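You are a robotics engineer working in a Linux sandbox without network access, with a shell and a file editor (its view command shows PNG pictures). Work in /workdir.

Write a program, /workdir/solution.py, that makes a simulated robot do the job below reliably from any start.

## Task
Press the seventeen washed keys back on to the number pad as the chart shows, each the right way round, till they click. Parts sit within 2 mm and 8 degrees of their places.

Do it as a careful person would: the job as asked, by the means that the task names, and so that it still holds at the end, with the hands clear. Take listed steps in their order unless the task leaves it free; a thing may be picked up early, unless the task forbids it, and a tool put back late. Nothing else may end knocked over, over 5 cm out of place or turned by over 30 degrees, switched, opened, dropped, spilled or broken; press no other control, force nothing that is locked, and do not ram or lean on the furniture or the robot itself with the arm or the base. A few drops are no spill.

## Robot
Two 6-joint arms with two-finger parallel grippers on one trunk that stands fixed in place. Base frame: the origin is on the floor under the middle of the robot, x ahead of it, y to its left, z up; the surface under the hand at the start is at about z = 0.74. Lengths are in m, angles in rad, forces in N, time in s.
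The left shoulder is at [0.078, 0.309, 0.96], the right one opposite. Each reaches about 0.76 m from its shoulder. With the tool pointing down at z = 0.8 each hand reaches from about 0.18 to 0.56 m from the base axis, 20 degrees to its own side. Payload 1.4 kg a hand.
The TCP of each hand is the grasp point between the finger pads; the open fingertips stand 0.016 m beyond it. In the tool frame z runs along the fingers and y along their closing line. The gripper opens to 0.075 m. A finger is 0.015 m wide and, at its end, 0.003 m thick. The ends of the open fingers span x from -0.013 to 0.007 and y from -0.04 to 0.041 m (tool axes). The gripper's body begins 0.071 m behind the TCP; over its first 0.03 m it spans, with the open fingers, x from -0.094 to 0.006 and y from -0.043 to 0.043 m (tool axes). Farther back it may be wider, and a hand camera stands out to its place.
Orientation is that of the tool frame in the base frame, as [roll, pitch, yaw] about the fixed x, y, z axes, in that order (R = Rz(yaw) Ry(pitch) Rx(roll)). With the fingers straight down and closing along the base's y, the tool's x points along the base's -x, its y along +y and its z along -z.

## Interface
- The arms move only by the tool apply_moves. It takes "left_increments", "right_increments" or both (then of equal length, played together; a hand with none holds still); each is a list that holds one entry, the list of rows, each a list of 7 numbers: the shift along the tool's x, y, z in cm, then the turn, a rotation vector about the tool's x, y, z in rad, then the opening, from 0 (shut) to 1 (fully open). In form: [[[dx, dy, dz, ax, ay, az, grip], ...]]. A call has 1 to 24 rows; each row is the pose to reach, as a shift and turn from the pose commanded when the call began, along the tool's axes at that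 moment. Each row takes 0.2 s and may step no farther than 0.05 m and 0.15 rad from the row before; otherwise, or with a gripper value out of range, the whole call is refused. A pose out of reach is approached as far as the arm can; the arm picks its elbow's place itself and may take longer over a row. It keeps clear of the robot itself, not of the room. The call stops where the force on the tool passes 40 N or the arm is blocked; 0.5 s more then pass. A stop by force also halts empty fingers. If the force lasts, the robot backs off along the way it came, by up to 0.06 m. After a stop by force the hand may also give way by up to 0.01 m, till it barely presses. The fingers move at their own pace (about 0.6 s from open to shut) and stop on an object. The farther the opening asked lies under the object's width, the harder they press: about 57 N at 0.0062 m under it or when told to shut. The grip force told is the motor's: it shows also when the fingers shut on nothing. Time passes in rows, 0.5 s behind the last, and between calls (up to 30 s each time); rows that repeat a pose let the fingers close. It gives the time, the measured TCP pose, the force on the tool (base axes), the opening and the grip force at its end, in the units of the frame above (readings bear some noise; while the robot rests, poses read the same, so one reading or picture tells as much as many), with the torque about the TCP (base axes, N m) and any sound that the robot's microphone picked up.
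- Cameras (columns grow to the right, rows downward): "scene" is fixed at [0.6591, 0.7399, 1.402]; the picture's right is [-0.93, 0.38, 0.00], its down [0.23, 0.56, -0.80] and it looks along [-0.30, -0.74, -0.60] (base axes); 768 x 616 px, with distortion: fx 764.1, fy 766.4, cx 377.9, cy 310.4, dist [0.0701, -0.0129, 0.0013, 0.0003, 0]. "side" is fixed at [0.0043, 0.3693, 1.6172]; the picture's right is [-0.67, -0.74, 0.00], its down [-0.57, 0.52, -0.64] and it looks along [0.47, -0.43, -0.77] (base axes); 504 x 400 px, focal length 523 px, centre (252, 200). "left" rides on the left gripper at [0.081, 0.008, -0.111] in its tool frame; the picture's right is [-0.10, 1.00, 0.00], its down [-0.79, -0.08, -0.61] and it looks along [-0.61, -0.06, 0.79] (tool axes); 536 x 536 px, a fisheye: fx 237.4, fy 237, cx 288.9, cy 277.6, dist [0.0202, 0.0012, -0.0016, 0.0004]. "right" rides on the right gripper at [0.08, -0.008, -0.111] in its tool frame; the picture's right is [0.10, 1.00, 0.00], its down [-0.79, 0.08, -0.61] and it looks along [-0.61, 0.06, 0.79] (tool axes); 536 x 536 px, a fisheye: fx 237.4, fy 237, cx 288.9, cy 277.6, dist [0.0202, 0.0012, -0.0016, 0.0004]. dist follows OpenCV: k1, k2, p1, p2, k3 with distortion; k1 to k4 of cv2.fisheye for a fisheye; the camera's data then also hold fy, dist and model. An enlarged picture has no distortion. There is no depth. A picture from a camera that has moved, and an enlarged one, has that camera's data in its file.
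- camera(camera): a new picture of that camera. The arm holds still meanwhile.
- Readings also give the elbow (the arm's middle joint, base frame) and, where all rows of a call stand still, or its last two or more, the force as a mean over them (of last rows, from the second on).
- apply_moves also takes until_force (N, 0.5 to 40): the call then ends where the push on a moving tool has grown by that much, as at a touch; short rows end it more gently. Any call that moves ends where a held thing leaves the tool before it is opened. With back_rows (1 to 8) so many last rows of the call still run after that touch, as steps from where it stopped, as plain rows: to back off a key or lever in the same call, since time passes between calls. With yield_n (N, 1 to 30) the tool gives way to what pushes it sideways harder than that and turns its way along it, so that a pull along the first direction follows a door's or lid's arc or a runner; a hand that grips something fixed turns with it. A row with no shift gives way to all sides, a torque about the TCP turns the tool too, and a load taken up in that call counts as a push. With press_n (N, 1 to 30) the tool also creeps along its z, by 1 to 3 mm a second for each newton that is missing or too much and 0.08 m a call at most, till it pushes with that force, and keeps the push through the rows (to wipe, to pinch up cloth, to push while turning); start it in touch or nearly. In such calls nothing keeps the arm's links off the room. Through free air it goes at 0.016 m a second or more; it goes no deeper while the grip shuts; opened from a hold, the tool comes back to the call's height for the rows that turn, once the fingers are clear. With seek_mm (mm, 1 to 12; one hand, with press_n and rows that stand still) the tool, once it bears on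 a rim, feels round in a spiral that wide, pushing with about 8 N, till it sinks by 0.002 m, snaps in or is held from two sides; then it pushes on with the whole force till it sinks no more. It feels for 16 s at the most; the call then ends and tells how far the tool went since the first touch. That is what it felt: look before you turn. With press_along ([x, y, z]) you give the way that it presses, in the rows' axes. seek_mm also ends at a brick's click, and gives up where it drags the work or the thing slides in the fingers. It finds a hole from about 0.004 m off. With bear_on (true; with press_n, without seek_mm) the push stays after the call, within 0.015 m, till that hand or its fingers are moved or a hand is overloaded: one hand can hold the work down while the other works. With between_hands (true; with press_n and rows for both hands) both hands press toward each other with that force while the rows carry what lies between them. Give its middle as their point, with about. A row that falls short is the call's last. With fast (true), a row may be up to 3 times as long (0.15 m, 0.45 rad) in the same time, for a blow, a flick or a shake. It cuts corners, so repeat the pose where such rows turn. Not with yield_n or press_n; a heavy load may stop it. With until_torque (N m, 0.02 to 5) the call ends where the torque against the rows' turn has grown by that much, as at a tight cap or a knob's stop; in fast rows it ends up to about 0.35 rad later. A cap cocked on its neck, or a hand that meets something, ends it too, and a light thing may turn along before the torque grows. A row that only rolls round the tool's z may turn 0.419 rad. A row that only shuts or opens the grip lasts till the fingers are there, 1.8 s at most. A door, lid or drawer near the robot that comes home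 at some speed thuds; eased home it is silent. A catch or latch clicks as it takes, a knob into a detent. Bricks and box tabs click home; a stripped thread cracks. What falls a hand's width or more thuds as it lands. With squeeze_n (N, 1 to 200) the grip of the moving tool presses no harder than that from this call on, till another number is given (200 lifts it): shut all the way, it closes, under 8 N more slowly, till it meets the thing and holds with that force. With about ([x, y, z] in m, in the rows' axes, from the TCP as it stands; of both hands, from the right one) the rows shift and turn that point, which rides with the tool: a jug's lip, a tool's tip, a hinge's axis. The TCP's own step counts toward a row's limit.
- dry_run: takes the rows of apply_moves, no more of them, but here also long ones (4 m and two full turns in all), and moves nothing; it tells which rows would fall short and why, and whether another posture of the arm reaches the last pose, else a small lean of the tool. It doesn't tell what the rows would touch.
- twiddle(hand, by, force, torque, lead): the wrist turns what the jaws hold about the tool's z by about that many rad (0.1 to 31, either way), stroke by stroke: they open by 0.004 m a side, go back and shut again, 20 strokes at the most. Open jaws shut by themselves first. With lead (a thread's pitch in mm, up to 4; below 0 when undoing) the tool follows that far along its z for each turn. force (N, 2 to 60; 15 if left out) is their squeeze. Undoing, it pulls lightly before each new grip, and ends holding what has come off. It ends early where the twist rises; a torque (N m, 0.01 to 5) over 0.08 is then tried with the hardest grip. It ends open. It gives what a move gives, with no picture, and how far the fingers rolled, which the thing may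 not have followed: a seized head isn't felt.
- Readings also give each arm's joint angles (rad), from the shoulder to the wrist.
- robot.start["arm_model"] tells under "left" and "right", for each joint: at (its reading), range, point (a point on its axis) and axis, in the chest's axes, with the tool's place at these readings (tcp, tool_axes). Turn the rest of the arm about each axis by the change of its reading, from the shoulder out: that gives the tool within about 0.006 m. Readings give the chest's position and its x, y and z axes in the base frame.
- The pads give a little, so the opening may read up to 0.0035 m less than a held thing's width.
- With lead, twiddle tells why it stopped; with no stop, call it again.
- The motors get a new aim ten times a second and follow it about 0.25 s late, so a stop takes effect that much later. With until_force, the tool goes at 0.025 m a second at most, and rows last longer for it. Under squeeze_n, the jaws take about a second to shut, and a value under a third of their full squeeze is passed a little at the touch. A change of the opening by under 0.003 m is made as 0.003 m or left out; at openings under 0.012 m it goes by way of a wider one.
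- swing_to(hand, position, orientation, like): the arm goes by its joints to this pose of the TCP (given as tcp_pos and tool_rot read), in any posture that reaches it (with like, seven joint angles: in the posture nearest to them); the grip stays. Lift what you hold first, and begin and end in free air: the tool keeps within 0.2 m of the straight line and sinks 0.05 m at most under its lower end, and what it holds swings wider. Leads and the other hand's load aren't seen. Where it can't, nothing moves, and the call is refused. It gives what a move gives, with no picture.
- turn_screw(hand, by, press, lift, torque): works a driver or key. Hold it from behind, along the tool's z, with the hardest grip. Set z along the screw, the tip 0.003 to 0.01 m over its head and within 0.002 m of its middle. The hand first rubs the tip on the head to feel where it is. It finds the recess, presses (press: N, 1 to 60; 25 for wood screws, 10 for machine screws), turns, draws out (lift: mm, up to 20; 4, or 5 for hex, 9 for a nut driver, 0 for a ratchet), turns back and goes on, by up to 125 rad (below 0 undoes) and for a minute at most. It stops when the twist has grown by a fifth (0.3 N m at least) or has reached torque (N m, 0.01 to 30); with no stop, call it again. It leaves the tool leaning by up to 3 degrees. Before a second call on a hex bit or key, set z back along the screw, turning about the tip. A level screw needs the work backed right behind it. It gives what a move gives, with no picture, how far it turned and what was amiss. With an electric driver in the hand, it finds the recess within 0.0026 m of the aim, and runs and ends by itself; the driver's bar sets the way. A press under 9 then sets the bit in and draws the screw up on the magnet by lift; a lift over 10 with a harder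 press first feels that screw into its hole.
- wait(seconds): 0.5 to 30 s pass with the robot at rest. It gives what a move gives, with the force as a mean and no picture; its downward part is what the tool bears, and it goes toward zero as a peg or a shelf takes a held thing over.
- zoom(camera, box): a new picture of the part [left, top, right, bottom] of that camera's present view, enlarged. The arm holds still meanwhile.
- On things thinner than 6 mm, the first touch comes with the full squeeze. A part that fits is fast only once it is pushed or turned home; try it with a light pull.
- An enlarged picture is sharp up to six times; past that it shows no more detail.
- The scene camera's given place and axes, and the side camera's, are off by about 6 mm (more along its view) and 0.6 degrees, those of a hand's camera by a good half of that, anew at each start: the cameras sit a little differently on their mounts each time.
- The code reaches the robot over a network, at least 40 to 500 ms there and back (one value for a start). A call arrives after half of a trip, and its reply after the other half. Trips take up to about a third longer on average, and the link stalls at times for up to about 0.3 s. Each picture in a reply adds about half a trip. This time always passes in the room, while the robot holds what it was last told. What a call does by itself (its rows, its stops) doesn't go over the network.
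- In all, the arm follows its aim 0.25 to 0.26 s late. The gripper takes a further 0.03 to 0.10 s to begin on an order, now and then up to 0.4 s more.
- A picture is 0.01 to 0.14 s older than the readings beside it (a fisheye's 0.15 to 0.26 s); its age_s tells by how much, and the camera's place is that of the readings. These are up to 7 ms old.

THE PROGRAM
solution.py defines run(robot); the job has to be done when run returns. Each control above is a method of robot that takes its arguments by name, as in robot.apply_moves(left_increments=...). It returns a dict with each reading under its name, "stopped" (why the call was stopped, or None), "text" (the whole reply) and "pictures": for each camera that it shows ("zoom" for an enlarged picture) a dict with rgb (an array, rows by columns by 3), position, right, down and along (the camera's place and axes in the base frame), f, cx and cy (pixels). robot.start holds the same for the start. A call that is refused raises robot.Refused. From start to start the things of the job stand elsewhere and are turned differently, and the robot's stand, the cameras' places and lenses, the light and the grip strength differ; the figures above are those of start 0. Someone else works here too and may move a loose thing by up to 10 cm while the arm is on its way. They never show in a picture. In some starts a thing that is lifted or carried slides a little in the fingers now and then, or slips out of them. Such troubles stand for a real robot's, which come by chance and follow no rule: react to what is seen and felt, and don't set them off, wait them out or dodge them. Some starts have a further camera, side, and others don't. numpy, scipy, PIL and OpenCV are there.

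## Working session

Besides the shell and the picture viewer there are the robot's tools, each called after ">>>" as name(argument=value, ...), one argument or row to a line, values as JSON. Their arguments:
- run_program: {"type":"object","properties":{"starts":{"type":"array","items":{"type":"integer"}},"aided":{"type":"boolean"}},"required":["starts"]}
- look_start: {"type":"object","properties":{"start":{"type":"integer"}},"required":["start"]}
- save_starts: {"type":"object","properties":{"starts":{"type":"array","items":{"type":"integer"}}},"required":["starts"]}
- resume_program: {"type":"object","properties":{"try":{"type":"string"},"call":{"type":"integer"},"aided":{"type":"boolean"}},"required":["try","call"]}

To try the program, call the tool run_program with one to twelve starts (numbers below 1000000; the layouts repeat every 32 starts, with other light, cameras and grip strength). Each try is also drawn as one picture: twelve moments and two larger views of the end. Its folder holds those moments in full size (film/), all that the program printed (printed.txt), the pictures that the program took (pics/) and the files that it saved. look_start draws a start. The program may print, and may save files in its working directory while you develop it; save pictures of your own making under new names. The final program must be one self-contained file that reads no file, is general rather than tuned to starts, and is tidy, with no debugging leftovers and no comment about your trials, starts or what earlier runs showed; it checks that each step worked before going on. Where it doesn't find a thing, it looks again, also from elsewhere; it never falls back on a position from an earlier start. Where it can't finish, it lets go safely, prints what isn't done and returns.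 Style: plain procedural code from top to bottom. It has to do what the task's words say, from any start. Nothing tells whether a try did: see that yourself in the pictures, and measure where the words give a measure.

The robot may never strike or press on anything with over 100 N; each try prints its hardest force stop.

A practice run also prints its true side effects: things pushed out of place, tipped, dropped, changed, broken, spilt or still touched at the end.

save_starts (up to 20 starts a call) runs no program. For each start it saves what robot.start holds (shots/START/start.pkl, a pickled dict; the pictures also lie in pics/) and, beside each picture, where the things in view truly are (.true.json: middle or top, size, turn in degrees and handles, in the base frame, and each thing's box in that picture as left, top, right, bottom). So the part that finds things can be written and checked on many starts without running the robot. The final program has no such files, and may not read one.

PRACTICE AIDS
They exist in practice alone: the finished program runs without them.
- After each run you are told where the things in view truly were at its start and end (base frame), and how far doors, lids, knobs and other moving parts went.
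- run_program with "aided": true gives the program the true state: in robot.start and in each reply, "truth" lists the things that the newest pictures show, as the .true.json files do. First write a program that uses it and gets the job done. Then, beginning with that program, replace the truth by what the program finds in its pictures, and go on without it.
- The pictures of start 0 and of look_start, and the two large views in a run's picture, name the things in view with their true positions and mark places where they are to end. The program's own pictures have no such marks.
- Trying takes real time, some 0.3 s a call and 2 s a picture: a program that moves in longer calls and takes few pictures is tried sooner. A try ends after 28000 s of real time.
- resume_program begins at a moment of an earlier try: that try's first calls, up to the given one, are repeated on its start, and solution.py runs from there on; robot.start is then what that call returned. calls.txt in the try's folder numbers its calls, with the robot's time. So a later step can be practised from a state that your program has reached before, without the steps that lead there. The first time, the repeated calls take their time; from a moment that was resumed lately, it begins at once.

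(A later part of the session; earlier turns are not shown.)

>>> run_program(
  starts=[0],
  aided=true,
)

```text
start 0: the program crashed; ended at 680 s after 433 calls; force stops 0; side effects: none; picture: runs/020_start0/film.png
truly, at the start (base frame, m): blue key middle [0.481, -0.258, 0.747], turned -112.0 degrees; grey key middle [0.385, 0.198, 0.747], turned -81.0 degrees; grey key middle [0.489, 0.206, 0.747], turned -91.0 degrees; grey key middle [0.545, 0.21, 0.747], turned -62.0 degrees; white key middle [0.314, -0.128, 0.747], turned -107.0 degrees; white key middle [0.602, 0.057, 0.747], turned -128.0 degrees; white key middle [0.609, -0.242, 0.747], turned -104.0 degrees; grey key middle [0.382, 0.242, 0.747], turned -94.0 degrees; white key middle [0.662, -0.21, 0.747], turned -150.0 degrees; white key middle [0.549, 0.263, 0.747], turned -65.0 degrees; white key middle [0.46, 0.084, 0.747], turned -74.0 degrees; white key middle [0.479, -0.393, 0.747], turned -82.0 degrees; white key middle [0.456, -0.176, 0.747], turned -98.0 degrees; white key middle [0.386, -0.05, 0.747], turned -38.0 degrees; orange key middle [0.386, -0.236, 0.747], turned -95.0 degrees; white key middle [0.377, -0.285, 0.747], turned -14.0 degrees
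truly, at the end (base frame, m): blue key middle [0.532, -0.001, 0.772], turned -91.0 degrees; grey key middle [0.533, -0.02, 0.772], turned -90.0 degrees; grey key middle [0.525, -0.039, 0.772], turned -90.0 degrees; grey key middle [0.532, -0.058, 0.773], turned -88.0 degrees; white key middle [0.314, -0.128, 0.747], turned -107.0 degrees; white key middle [0.602, 0.057, 0.747], turned -128.0 degrees; white key middle [0.609, -0.242, 0.747], turned -104.0 degrees; grey key middle [0.382, 0.242, 0.747], turned -94.0 degrees; white key middle [0.662, -0.21, 0.747], turned -150.0 degrees; white key middle [0.549, 0.263, 0.747], turned -65.0 degrees; white key middle [0.46, 0.084, 0.747], turned -74.0 degrees; white key middle [0.479, -0.393, 0.747], turned -82.0 degrees; white key middle [0.456, -0.176, 0.747], turned -98.0 degrees; white key middle [0.386, -0.05, 0.747], turned -38.0 degrees; orange key middle [0.386, -0.236, 0.747], turned -95.0 degrees; white key middle [0.377, -0.285, 0.747], turned -14.0 degrees
seat failed
```

```bash
cd /workdir; wc runs/020_start0/dbg.txt; head -90 runs/020_start0/dbg.txt | cut -c1-170
```

```text
  344  2497 11901 runs/020_start0/dbg.txt
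  pad 0.4174903967868847 [495.3 -30.6 740. ] -94.00000000000001
  cal left 3 17 [  0.   -2.1  -0.4  11.1 -35.7   1.3] [ 8.3  7.   1.4 -2.2  1.9  0.3]
  cal left 4 17 [  0.    1.1   6.    0.7 -38.5  27.2] [ 14.5  21.9   2.7   2.4  -6.5 -25.3]
  cal left 5 17 [  0.    0.9   6.    3.2 -31.2  41.2] [ 18.9  26.8   3.3   4.1  -8.3 -39.9]
  mount left 7 [-6.8  2.1  2.1 -0.6  0.7 -2.9]
  cal right 8 17 [  0.   -3.3  -3.4 -42.  -28.2  48. ] [-20.6  -7.3  -2.1   2.6   0.2 -23. ]
  cal right 9 17 [  0.   -6.1   0.1 -40.3 -36.4  38.3] [-22.9  -1.8  -4.    2.1  -4.3 -37.6]
  cal right 10 17 [  0.   -4.9  -0.9 -42.2 -43.3  36.9] [-25.4  -2.2  -4.3  -0.8  -7.8 -42.2]
  mount right 12 [-3.7  0.1  5.7  0.8  4.1  0.7]
PAD [490.3 -40.4 740. ] -91.71230152022339
  read 14 2 0.99 0.85 [ 448.  -184.6  741.7] -99
  read 15 3 0.99 0.91 [382.6 -57.  738.9] -40
  read 16 - 0.60 0.22 [ 477.8 -102.3  737.4] 89
  read 17 / 0.62 0.07 [505.3  26.3 733.9] -156
  read 18 6 0.99 0.77 [460.5  75.7 740.2] -76
  read 19 Del 0.96 0.62 [499.1 161.8 740. ] -79
  read 20 8 0.98 0.61 [602.2  44.5 740.9] -130
  read 21 x 0.98 0.70 [491.8 194.6 742.8] 177
  read 23 - 0.56 0.42 [488.5 -98.3 747.3] -2
  read 24 - 0.49 0.28 [501.   32.9 728.3] -2
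  read 25 4 0.96 0.62 [ 655.  -226.5  741.1] -152
  read 27 - 0.99 0.70 [549.2 200.1 738.6] -63
  read 28 - 0.57 0.12 [482.2  25.6 733.5] 87
  read 31 7 0.99 0.72 [ 308.6 -132.6  739. ] -109
  read 32 - 0.54 0.18 [ 496.9 -100.8  737.8] 86
  read 35 + 0.99 0.68 [387.6 230.4 743. ] -95
  read 36 / 0.99 0.77 [390.  186.5 742.7] -82
  read 38 Enter 0.97 0.75 [ 377.2 -246.   738.4] -97
  read 39 1 0.99 0.70 [ 466.1 -406.   739.8] -83
  read 40 Num 0.98 0.89 [ 472.1 -270.7  739. ] -114
  read 41 9 0.99 0.79 [ 602.  -258.4  739.3] -106
  read 44 0 0.99 0.92 [ 368.1 -295.8  740.5] -16
  read 46 + 0.99 0.59 [385.9 242.1 740.2] 85
  read 47 / 0.99 0.46 [388.1 198.3 739.7] -82
  read 48 5 0.99 0.67 [554.2 258.3 742.1] -67
KEY Num cost 3.4 ('right', 35) t 139.0 call 79
   see Num 49 [0.96, 0.62] [ 1.3 -1.6 -0.1  0.3  0.5  0.5]
   see Num 50 [0.94, 0.45] [-0.5  0.7 -0.   0.2 -0.5  0.4]
     trim 1 4.25 -> 0.24
   see Num 51 [0.94, 0.48] [ 0.   0.7  0.3  0.2 -0.4  0. ]
     trim 6 0.78 -> 0.46
   held 52 [0.85, 0.35] [-0.   0.1  0.3 -0.3  0.2 -0.1] 0.0147 [ 0.  -1.6  9.3]
   held 53 [0.61, 0.52] True 0.0147 [ 0.  -1.6  9.3]
   over 53 10 [-2.5 -0.8 25.   0.1  0.4  0.3]
   held 54 [0.86, 0.48] [-0.   0.9 -0.1  3.   0.2 -0.3] 0.0144 [ 0.1 -2.   9.5]
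   over 54 12 [ 2.1 -0.4  7.2  2.7  0.2 -0.4]
     trim 6 3.35 -> 0.03
   held 55 [0.87, 0.48] [-0.   0.2 -0.1  0.2  0.  -0.1] 0.0144 [ 0.1 -2.1  9.6]
   over 55 11 [-1.1  1.3  7.5  3.3  0.9 -0.4]
     trim 0 0.22 -> 0.22
   held 56 [0.86, 0.47] [ 0.  -0.2  0.1 -0.  -0.1  0.3] 0.0144 [ 0.  -2.   9.5]
   over 56 12 [ 0.  -0.6  1.9  2.7  0.5 -0.1]
     press 14 [1.62, 1.06, 11.39] snap 0.0144
   open 0.0177 0.0
   after 57 6 [-0.2  0.3 -0.3  0.   0.   0.1]
KEY / cost 3.9 ('left', 35) t 197.6 call 113
   see / 58 [0.99, 0.5] [ 2.1 -4.5  2.2  0.4  0.3  0.2]
   see / 59 [0.95, 0.43] [-2.5 -0.  -0.4 -0.   0.6 -0.4]
     trim 11 2.35 -> 0.21
   see / 60 [0.97, 0.46] [ 1.5 -0.1 -0.2  0.3  0.8  0.4]
     trim 4 1.51 -> 0.24
   see / 61 [0.97, 0.43] [-1.1 -0.3  0.3  0.1  0.8 -0.4]
     trim 1 1.10 -> 0.43
   held 62 [0.95, 0.4] [-0.  -1.2  0.9 -0.4  0.2 -0.2] 0.015 [ 0.1 -0.1  8.5]
   held 63 [0.81, 0.47] [ 0.2  0.3 -0.2  0.3 -0.1  0.1] 0.015 [-0.1 -0.4  8.7]
   over 63 11 [ 4.6  3.4 27.7  1.  -0.8  0. ]
   held 64 [0.91, 0.45] [ 0.  -0.   0.1  0.4 -0.1 -0.2] 0.015 [-0.1 -0.3  8.6]
   over 64 12 [-0.4  1.8  9.7  0.6 -0.4 -0. ]
     trim 3 1.71 -> 0.22
   held 65 [0.91, 0.49] [-0.  -0.  -0.  -0.1  0.  -0. ] 0.015 [-0.1 -0.3  8.6]
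   over 65 12 [ 0.8  2.1  9.9  0.6 -0.6 -0.2]
     trim 10 0.63 -> 0.09
   held 66 [0.93, 0.42] [ 0.  -0.4  0.  -0.9 -0.2  0.5] 0.015 [-0.1 -0.   8.6]
   over 66 13 [ 0.2 -1.4  1.8 -1.1 -0.6  0.2]
     press 14 [1.92, -1.61, 11.87] snap 0.015
   open 0.015 13.7
   after 67 5 [ 0.9 -0.6 -1.1 -0.2 -0.1 -0.1]
KEY x cost 4.8 ('left', 40) t 281.5 call 165
   see x 68 [0.98, 0.28] [-2.2  2.6 -0.9 -0.8  0.4 -0.5]
   see x 69 [0.96, 0.16] [-1.3  0.9 -1.4  0.4  0.6  0.4]
     trim 11 3.03 -> 1.14
   see x 70 [0.95, 0.2] [ 0.1 -0.1  0.4 -0.3  0.5 -1.4]
     trim 11 0.94 -> 0.74
   held 71 [0.93, 0.33] [-3.2 -0.3 -1.1 -0.4 -0.1  1.3] 0.0141 [4.8 0.1 9.9]
   held 72 [0.95, 0.43] [-0.3  0.  -0.1  0.   0.4  0.2] 0.0141 [ 5.1  0.  10. ]
   over 72 11 [ 2.1  2.6 26.1  0.6 -0.3 -0.2]
   held 73 [0.96, 0.33] [-0.1  0.   0.  -0.   0.1  0.1] 0.0141 [ 5.1  0.  10. ]
   over 73 11 [ 1.1  1.5 11.8  0.7 -0.2 -0. ]
     trim 11 0.97 -> 0.44
   held 74 [0.96, 0.54] [ 0.   0.  -0.1  0.  -0.1  0. ] 0.0141 [ 5.2  0.  10.1]
```

```bash
cd /workdir && wc -l src/*.py dev/*.py && cat src/10_head.py src/20_geometry.py && head -c 1500 src/15_legends.py
```

```text
    43 src/10_head.py
    48 src/15_legends.py
    99 src/20_geometry.py
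   288 src/30_arm.py
   368 src/40_vision.py
   164 src/50_plan.py
   103 src/60_search.py
   185 src/70_handle.py
    20 dev/an8.py
    23 dev/base.py
    69 dev/base2.py
    63 dev/calib1.py
    19 dev/cam.py
    23 dev/e1.py
    30 dev/e10.py
    47 dev/e11.py
    26 dev/e2.py
    32 dev/e3.py
    13 dev/e4.py
    22 dev/e5.py
    41 dev/e6.py
    20 dev/e7.py
    13 dev/e8.py
    13 dev/e9.py
    13 dev/glyph.py
    16 dev/glyph2.py
    25 dev/kin.py
    39 dev/lib7.py
    16 dev/mont.py
    32 dev/rec.py
    52 dev/shape.py
    27 dev/show.py
  1992 total
"""Put the seventeen keys back on the number pad.

The arms' readings are only roughly right, so each arm is calibrated against the pad with its own hand camera,
and every key is taken and set on its stem by sight. Poses are 4 x 4 matrices in a world frame that is fixed by
the first sight of the pad. The frames of the pad and of a key have x to the right and y up, as they are read.
A twist is a shift and a rotation vector, both along the world's axes.
"""
import functools
import itertools

import cv2
import numpy as np

MM = 0.001
DEG = np.pi / 180
UP = np.array([0.0, 0.0, 1.0])
BENCH_Z = 0.74

# The chart: row and column of each key's middle, its width and height in key places, and its colour.
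CHART = {
    "Num": (0, 0, 1, 1, "blue"), "/": (0, 1, 1, 1, "grey"), "x": (0, 2, 1, 1, "grey"), "-": (0, 3, 1, 1, "grey"),
    "7": (1, 0, 1, 1, "white"), "8": (1, 1, 1, 1, "white"), "9": (1, 2, 1, 1, "white"),
    "4": (2, 0, 1, 1, "white"), "5": (2, 1, 1, 1, "white"), "6": (2, 2, 1, 1, "white"), "+": (1.5, 3, 1, 2, "grey"),
    "1": (3, 0, 1, 1, "white"), "2": (3, 1, 1, 1, "white"), "3": (3, 2, 1, 1, "white"),
    "0": (4, 0.5, 2, 1, "white"), "Del": (4, 2, 1, 1, "white"), "Enter": (3.5, 3, 1, 2, "orange"),
}
# Quarter turns after which a key looks the same.
SAME_AFTER = {"/": 2, "-": 2, "+": 2, "x": 1}
PITCH = 19.05 * MM
# Heights over the bench: the middle of a stem, its top, and the underside of a key that has clicked home.
STEM_Z = 27.5 * MM
STEM_TOP = 29.7 * MM
SEAT_Z = 26.0 * MM
# Half width, half length and height of the pad in its holder, with its keys on.
PAD_BOX = np.array([50, 68, 40]) * MM
# Sections of a square key: half width, height and corner radius, in mm.
KEY_SECTIONS = [(9.05, 0.0, 0.85), (8.9, 5.5, 0.85), (6.88, 13.0, 0.65), (6.25, 13.6, 0.65)]
KEY_HEIGHT = 13.6 * MM
# Sections of a finger in the tool frame: z, least and greatest x, thickness, in mm.
FINGER_SECTIONS = [(16, -4, 6, 2), (-9, -25, 6.5, 6), (-60, -70, 7, 29)]
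FINGERTIP = np.array([5.6, 0.9, 15.6]) * MM
FULL_GAP = 0.075

# ---------------------------------------------------------------- geometry

def rotation(vector):
    return cv2.Rodrigues(np.asarray(vector, float))[0]


def frame(axes=None, origin=(0, 0, 0)):
    pose = np.eye(4)
    pose[:3, :3] = np.eye(3) if axes is None else axes
    pose[:3, 3] = origin
    return pose


def inverse(pose):
    return frame(pose[:3, :3].T, -pose[:3, :3].T @ pose[:3, 3])


def placed(pose, points):
    return np.asarray(points, float) @ pose[:3, :3].T + pose[:3, 3]


def nudged(pose, twist):
    return frame(rotation(twist[3:]) @ pose[:3, :3], pose[:3, 3] + twist[:3])


def shifted(pose, shift):
    return frame(pose[:3, :3], pose[:3, 3] + shift)


def twist_between(start, end):
    turn = cv2.Rodrigues(end[:3, :3] @ start[:3, :3].T)[0].ravel()
    return np.concatenate([end[:3, 3] - start[:3, 3], turn])


def twist_carrier(lever):
    """Matrix that turns a twist about one point into the twist about a point `lever` away from it."""
    carrier = np.eye(6)
    carrier[:3, 3:] = np.cross(lever, np.eye(3))
    return carrier


def orthonormal(columns):
    left, _, right = np.linalg.svd(np.array(columns, float).T)
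    return left @ right


def yaw_of(pose):
    return np.arctan2(pose[1, 0], pose[0, 0])


def tilt_of(pose):
    return np.arccos(np.clip(pose[2, 2], -1, 1))


def tool_axes(heading, lean):
    """Fingers that close level and point down, leaning toward `heading`; the camera looks that way too."""
    return rotation(UP * heading) @ rotation([0, -lean, 0]) @ np.diag([-1.0, 1.0, -1.0])


@functools.cache
def key_corners(size):
    """Points whose convex hull is a key of this width and height (in key places)."""
    extra = (np.array(size) - 1) * PITCH / 2
    points = []
    for half, height, radius in np.array(KEY_SECTIONS) * MM:
        for quarter, signs in enumerate([(1, 1), (-1, 1), (-1, -1), (1, -1)]):
            for angle in (quarter + np.linspace(0, 1, 4)) * np.pi / 2:
                x, y = (half + extra - radius) * signs + radius * np.array([np.cos(angle), np.sin(angle)])
                points.append([x, y, height])
    return np.array(points)


def size_of(name):
    return CHART[name][2:4]


def body_of(name, pose):
    return placed(pose, key_corners(size_of(name)))


def middle_of(pose):
    return placed(pose, UP * KEY_HEIGHT / 2)


def seat_of(job, name, height=SEAT_Z):
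    row, column = CHART[name][:2]
    return job["pad"] @ frame(origin=[(column - 1.5) * PITCH, (2 - row) * PITCH, height])


def finger_pieces(gap):
    """Convex pieces of the two fingers in the tool frame."""
    pieces = []
    for side in (-1, 1):
        rings = [[(x * MM, side * (gap / 2 + y * MM), z * MM) for x in (low, high) for y in (0, thickness)]
                 for z, low, high, thickness in FINGER_SECTIONS]
        pieces += [np.array(first + second) for first, second in zip(rings, rings[1:])]
    return pieces


# Outlines of the printed legends in tenths of a mm from the middle of the key's top; "|" begins a new loop.
FIGURE_BAR = "-30,-53 30,-53 30,-42 -30,-42"
LEGENDS = {
    "0": "-3,53 -14,50 -21,42 -25,29 -26,10 -24,-3 -19,-14 -12,-21 0,-23 12,-20 20,-12 24,2 25,21 23,35 17,46 "
         "9,52 | -3,43 2,42 7,40 9,35 11,26 9,-2 6,-9 1,-12 -5,-11 -9,-8 -12,5 -11,32 -8,40",
    "1": "-5,53 -24,40 -24,30 -8,40 -6,40 -5,-11 -7,-12 -24,-13 -25,-22 26,-23 27,-22 27,-13 11,-13 9,-11 9,53",
    "2": "-16,50 -24,43 -27,35 -26,32 -13,31 -9,40 -5,42 0,42 5,41 7,38 9,29 3,20 -15,5 -23,-5 -28,-13 -28,-23 "
         "24,-23 24,-11 -10,-11 -5,-3 14,12 20,20 24,29 24,37 21,44 14,50 6,53 -7,53",
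    "3": "-3,54 -13,52 -20,48 -24,42 -27,34 -13,33 -9,40 -3,42 2,42 7,39 9,34 8,27 2,22 -8,21 -9,11 3,9 8,7 11,2 "
         "10,-7 5,-11 -2,-12 -9,-9 -14,-1 -27,-2 -28,-4 -24,-13 -18,-19 -9,-23 2,-23 10,-22 17,-19 21,-15 24,-10 "
         "26,0 24,7 18,12 9,16 16,19 20,23 23,28 24,34 22,43 16,49 8,53",
    "4": "17,54 2,52 -30,2 -30,-5 -28,-8 4,-8 6,-10 5,-21 8,-24 19,-23 19,-9 28,-8 30,-6 30,2 27,3 22,3 19,5 "
         "19,52 | 5,37 5,4 3,3 -17,4 -17,6 3,37",
    "5": "-23,53 -26,12 -12,12 -5,16 2,16 6,14 10,11 12,1 9,-7 2,-12 -8,-11 -14,-3 -27,-4 -26,-10 -22,-16 -13,-21 "
         "2,-23 12,-21 20,-15 24,-7 26,0 24,14 18,23 11,27 0,28 -11,24 -10,41 -9,43 21,43 22,53",
    "6": "-1,53 -13,50 -21,42 -26,26 -26,9 -24,-5 -18,-16 -8,-22 3,-23 12,-21 20,-15 24,-7 26,3 22,16 19,20 13,24 "
         "5,25 -1,25
```

```bash
cd /workdir && cat src/30_arm.py
```

```text
# ---------------------------------------------------------------- the arms and their errors

JOINTS = [0, 1, 3, 4, 5, 6]
SHOULDER = 1
TRIMMED = [SHOULDER, 3, 4]
# Parts of an arm's error vector: place of its base, joint offsets, play, sag under its own weight, place of its
# camera, and a drift of the joints that holds only near the present posture.
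BASE, OFFSET, PLAY, SAG, MOUNT, DRIFT = (slice(6 * part, 6 * part + 6) for part in range(6))
USUAL_ERROR = np.concatenate([np.zeros(12), [3, 1, 1, 1.5, 2, 1], [0, -35, 60, -100, 0, 0], np.zeros(12)]) * MM
ERROR_SPREAD = np.array([30, 30, 8, 12, 20, 70, 0, 20, 20, 50, 50, 60, 1, 0.7, 0.7, 1, 1, 1,
                         0, 20, 30, 50, 30, 0, 3, 3, 3, 6, 6, 6, 1.2, 1.2, 2, 3, 2.5, 2]) * MM
# How far the command has to lead each joint to move it down (first row) and up, as first guessed.
USUAL_LEAD = np.array([[-12, -35, -22, -25, -21, -15], [11, 25, 15, 23, 21, 15]]) * MM
STIFFNESS = np.array([80.0, 80.0, 80.0, 10.0, 10.0, 10.0])
LEAST_ELBOW = 0.42


def read_tool(reading, hand):
    roll, pitch, yaw = reading[hand + "_tool_rot"]
    return frame(rotation([0, 0, yaw]) @ rotation([0, pitch, 0]) @ rotation([roll, 0, 0]), reading[hand + "_tcp_pos"])


def chain(arm, angles):
    """Tool pose as the robot reckons it at these joint angles, and its Jacobian."""
    link = arm["chest"]
    points, axes = [], []
    for point, axis, angle in zip(arm["points"], arm["axes"], angles - arm["at"]):
        points.append(link[:3, :3] @ point + link[:3, 3])
        axes.append(link[:3, :3] @ axis)
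        turn = rotation(axis * angle)
        link = link @ frame(turn, point - turn @ point)
    tool = link @ arm["tool"]
    return tool, np.hstack([np.cross(axes, tool[:3, 3] - points), axes]).T


def take_reading(arm, reading):
    hand = arm["hand"]
    angles = np.array(reading[hand + "_joint angles"])[JOINTS]
    tool, jacobian = chain(arm, angles)
    weights = np.array([4, 4, 4, 1, 1, 1])
    miss = twist_between(tool, read_tool(reading, hand)) * weights
    system = np.vstack([jacobian * weights[:, None], np.eye(6)])
    arm["motors"] = angles + np.linalg.lstsq(system, np.concatenate([miss, np.zeros(6)]), rcond=None)[0]
    arm["gap"] = reading[hand + "_finger_gap"]
    arm["heard"] += str(reading.get("heard", ""))


def new_arm(robot, hand):
    start = robot.start
    model, picture = start["arm_model"][hand], start["pictures"][hand]
    axes = np.array(model["axis"])[JOINTS]
    limits = np.array(model["range"])[JOINTS].T
    limits[0, 2] = LEAST_ELBOW
    camera = frame(orthonormal([picture["right"], picture["down"], picture["along"]]), picture["position"])
    arm = {
        "robot": robot, "hand": hand, "lens": picture, "mount": inverse(read_tool(start, hand)) @ camera,
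        "chest": frame(orthonormal(start["chest axes"]), start["chest position"]),
        "tool": frame(orthonormal(model["tool_axes"]), model["tcp"]),
        "points": np.array(model["point"])[JOINTS], "axes": axes / np.linalg.norm(axes, axis=1)[:, None],
        "at": np.array(model["at"])[JOINTS], "limits": limits,
        "error": USUAL_ERROR.copy(), "doubt": np.diag(ERROR_SPREAD ** 2), "lead": USUAL_LEAD.copy(),
        "tap": np.outer([-1, 1], [0, 6, 0, 4, 4, 0]) * MM, "heard": "", "parked": False,
    }
    arm["foot"] = placed(arm["chest"], arm["points"][0])
    take_reading(arm, start)
    arm.update(aim=arm["motors"], grip=arm["gap"])
    return arm


def play_taken(arm):
    return np.tanh((arm["aim"] - arm["motors"]) / 0.003)


def joints_now(arm):
    return arm["motors"] - arm["error"][PLAY] * play_taken(arm)


def true_tool(arm, angles=None):
    """Best estimate of where the tool is, or would be at these joint angles, and its Jacobian."""
    angles = joints_now(arm) if angles is None else angles
    error = arm["error"]
    sag = error[SAG] * chain(arm, angles)[1][2]
    tool, jacobian = chain(arm, angles + error[OFFSET] + error[DRIFT] + sag)
    foot = frame(origin=arm["foot"])
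    return nudged(foot, error[BASE]) @ inverse(foot) @ tool, jacobian


def tool_now(arm):
    return true_tool(arm)[0]


def mount_of(arm):
    return nudged(arm["mount"], arm["error"][MOUNT])


def camera_now(arm):
    """Pose of the hand's camera, and how its twist depends on the arm's error vector."""
    tool, jacobian = true_tool(arm)
    camera = tool @ mount_of(arm)
    by_joints = twist_carrier(camera[:3, 3] - tool[:3, 3]) @ jacobian
    by_base = twist_carrier(camera[:3, 3] - arm["foot"])
    by_mount = np.kron(np.eye(2), tool[:3, :3])
    return camera, np.hstack([by_base, by_joints, -by_joints * play_taken(arm), by_joints * jacobian[2],
                              by_mount, by_joints])


def learn_error(arm, measure):
    """Iterated Kalman update. `measure()` gives the misses, in standard deviations, and their slopes."""
    before, doubt = arm["error"], arm["doubt"]
    for step in range(5):
        miss, slope = measure()
        noise = np.diag(1 + miss ** 2 / 2 * (step > 1))
        gain = np.linalg.solve(slope @ doubt @ slope.T + noise, slope @ doubt).T
        arm["error"] = before + gain @ (miss + slope @ (arm["error"] - before))
    doubt = doubt - gain @ slope @ doubt
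    arm["doubt"] = (doubt + doubt.T) / 2


def bearing(arm, point):
    return np.arctan2(point[1] - arm["foot"][1], point[0] - arm["foot"][0])


def joints_for(arm, goal, guess=None, margin=0.06):
    """Joint angles that truly bring the tool to `goal`, or None if it is out of reach."""
    if guess is None:
        guess = np.array([bearing(arm, goal[:3, 3]) * arm["axes"][0][2], 0.8, 1.5, 0.4, np.pi / 2, 0.0])
    angles = guess
    for _ in range(25):
        tool, jacobian = true_tool(arm, angles)
        miss = twist_between(tool, goal)
        if np.abs(miss).max() < 2e-5:
            return angles
        step = np.linalg.solve(jacobian.T @ jacobian + 1e-5 * np.eye(6), jacobian.T @ miss)
        step *= min(1, 0.6 / np.abs(step).max())
        moved = np.clip(angles + step, arm["limits"][0] + margin, arm["limits"][1] - margin)
        if np.abs(moved - angles).max() < 0.02 * np.abs(step).max():
            break
        angles = moved
    return None


# ---------------------------------------------------------------- moving

def send(arm, aims, gap=None, **options):
    """Command these joint aims, one a row, with the fingers at `gap`. Returns the last reply."""
    arm["grip"] = arm["grip"] if gap is None else gap
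    path, last = [], arm["aim"]
    for aim in aims:
        step = twist_between(chain(arm, last)[0], chain(arm, aim)[0])
        parts = int(max(np.linalg.norm(step[:3]) / 0.045, np.linalg.norm(step[3:]) / 0.14)) + 1
        path += list(np.linspace(last, aim, parts + 1)[1:])
        last = aim
    before = arm["motors"]
    for first in range(0, len(path), 24):
        part = path[first:first + 24]
        origin = inverse(chain(arm, arm["aim"])[0])
        steps = [twist_between(np.eye(4), origin @ chain(arm, aim)[0]) for aim in part]
        opening = float(np.clip(arm["grip"] / FULL_GAP, 0, 1))
        rows = [(step * [100, 100, 100, 1, 1, 1]).tolist() + [opening] for step in steps]
        reply = arm["robot"].apply_moves(**{arm["hand"] + "_increments": [rows]}, **options)
        take_reading(arm, reply)
        arm["aim"] = arm["motors"] if reply["stopped"] else part[-1]
        if reply["stopped"]:
            break
    kept = np.ones(len(USUAL_ERROR))
    kept[DRIFT] = 0.9 * np.exp(-np.abs(arm["motors"] - before).max() / 0.3)
    arm["error"] = arm["error"] * kept
    arm["doubt"] = arm["doubt"] * np.outer(kept, kept) + np.diag((1 - kept ** 2) * ERROR_SPREAD ** 2)
    return reply


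def follow(arm, path, gap=None, **options):
    """Move the joints along `path`, with each command leading its joint by what friction takes, then relax."""
    start = joints_now(arm)
    turned_at, way, aims = start, np.zeros(6), []
    for angles in path:
        moving = (np.abs(angles - turned_at) > 0.002) | ((angles - turned_at) * way > 0)
        way = np.where(moving, np.sign(angles - turned_at), way)
        turned_at = np.where(moving, angles, turned_at)
        aims.append(angles + lead_for(arm, way))
    reply = send(arm, aims + [aims[-1]] * 2 + [path[-1] + lead_for(arm, 0.35)], gap, **options)
    if not reply["stopped"]:
        short = np.clip(path[-1] - joints_now(arm), -0.008, 0.008) * (np.abs(path[-1] - start) > 0.008)
        arm["lead"] += 0.3 * short * np.array([way < 0, way > 0])
        arm["lead"] = np.clip(arm["lead"], USUAL_LEAD - 0.025, USUAL_LEAD + 0.025)
    return reply


def lead_for(arm, way):
    low, high = arm["lead"]
    return (high + low) / 2 + way * (high - low) / 2


def straight_path(arm, start, goal, stride):
    """Joint path on a straight line from the joint angles `start` to the tool pose `goal`, slowing at its end."""
    tool = true_tool(arm, start)[0]
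    twist = twist_between(tool, goal)
    rows = int(1.5 * max(np.linalg.norm(twist[:3]) / stride, np.linalg.norm(twist[3:]) / 0.12)) + 2
    path = [start]
    for share in np.sin(np.linspace(0, np.pi / 2, rows + 1)[1:]):
        angles = joints_for(arm, nudged(tool, twist * share), path[-1], margin=0.04)
        if angles is not None:
            path.append(angles)
    return None if angles is None else path[1:]


def go(arm, *goals, stride=0.035, gap=None, **options):
    """Move the tool through these poses. Tells whether it could."""
    path = [joints_now(arm)]
    for goal in goals:
        leg = straight_path(arm, path[-1], goal, stride)
        if leg is None:
            return False
        path += leg
    return not follow(arm, path[1:], gap, **options)["stopped"]


def set_gap(arm, gap, **options):
    return send(arm, [arm["aim"]] * 2, gap, **options)




def ramp(arm, aim, rows):
    return send(arm, list(np.linspace(arm["aim"], aim, rows + 1)[1:]) + [aim] * 3)


def point_jacobian(arm, offset):
    """Where the point at `offset` in the tool frame is, and how it moves with the joints."""
    tool, jacobian = true_tool(arm)
    return placed(tool, offset), (twist_carrier(tool[:3, :3] @ offset) @ jacobian)[:3]


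def trim_turns(arm, offset, target, landing):
    """Turns of shoulder and wrist that bring a point of the tool to `target`, and the miss that each takes out.

    With `landing`, the point has only to meet the target when the shoulder lowers it.
    """
    point, jacobian = point_jacobian(arm, offset)
    turns = np.zeros(6)
    turns[TRIMMED] = np.linalg.solve(jacobian[:, TRIMMED], target - point)
    if landing:
        jacobian = jacobian - np.outer(jacobian[:, SHOULDER], jacobian[2] / jacobian[2, SHOULDER])
    return turns, jacobian * turns


def trim(arm, offset, target, tolerance, landing=False):
    """Tap the joints along until a point of the tool is at `target`. Returns the miss that there was at first."""
    first_miss = np.linalg.norm(trim_turns(arm, offset, target, landing)[1].sum(axis=1))
    for tap in range(12):
        turns, misses = trim_turns(arm, offset, target, landing)
        if np.linalg.norm(misses.sum(axis=1)) < tolerance:
            break
        turns = np.clip(turns, -0.02, 0.02) * (np.linalg.norm(misses, axis=0) > tolerance / 2.5)
        start, way = joints_now(arm), np.sign(turns)
        braced = start + lead_for(arm, 0.7 * way + 0.35 * (way == 0))
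        peak = start + lead_for(arm, way + 0.35 * (way == 0)) + 1.5 * turns + np.where(way < 0, *arm["tap"])
        send(arm, [braced, peak, braced + turns, start + turns + lead_for(arm, 0.35)])
        short = np.clip(start + turns - joints_now(arm), -0.004, 0.004)
        arm["tap"] = np.clip(arm["tap"] + 0.5 * short * np.array([way < 0, way > 0]), -0.02, 0.02)
    dbg("     trim", tap, "%.2f -> %.2f" % (first_miss / MM, np.linalg.norm(misses.sum(axis=1)) / MM))
    return first_miss


def lower(arm, offset, height):
    """Let the shoulder alone bring a point of the tool down to `height`, or to a light touch on the way."""
    point, jacobian = point_jacobian(arm, offset)
    first, last = arm["aim"].copy(), arm["aim"].copy()
    first[SHOULDER] = joints_now(arm)[SHOULDER] + lead_for(arm, 1)[SHOULDER]
    last[SHOULDER] = first[SHOULDER] + (height - point[2]) / jacobian[2, SHOULDER] + 0.012
    send(arm, list(np.linspace(first, last, 7)) + [last] * 3)


def bear_down(arm, offset, forces):
    """Push straight down with a point of the tool, harder each time until it clicks. Tells whether it did."""
    at_ease = joints_now(arm) + lead_for(arm, 0)
    per_newton = -point_jacobian(arm, offset)[1][2] / STIFFNESS
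    for force in forces:
        reply = ramp(arm, at_ease + per_newton * force, 6)
        dbg("     press", force, reply.get(arm["hand"] + "_mean force"), arm["heard"], arm["gap"])
        if reply["stopped"] or clicked(arm):
            break
    ramp(arm, at_ease + per_newton, 4)
    return clicked(arm)


def clicked(arm):
    return "snap" in arm["heard"] or "click" in arm["heard"]
```

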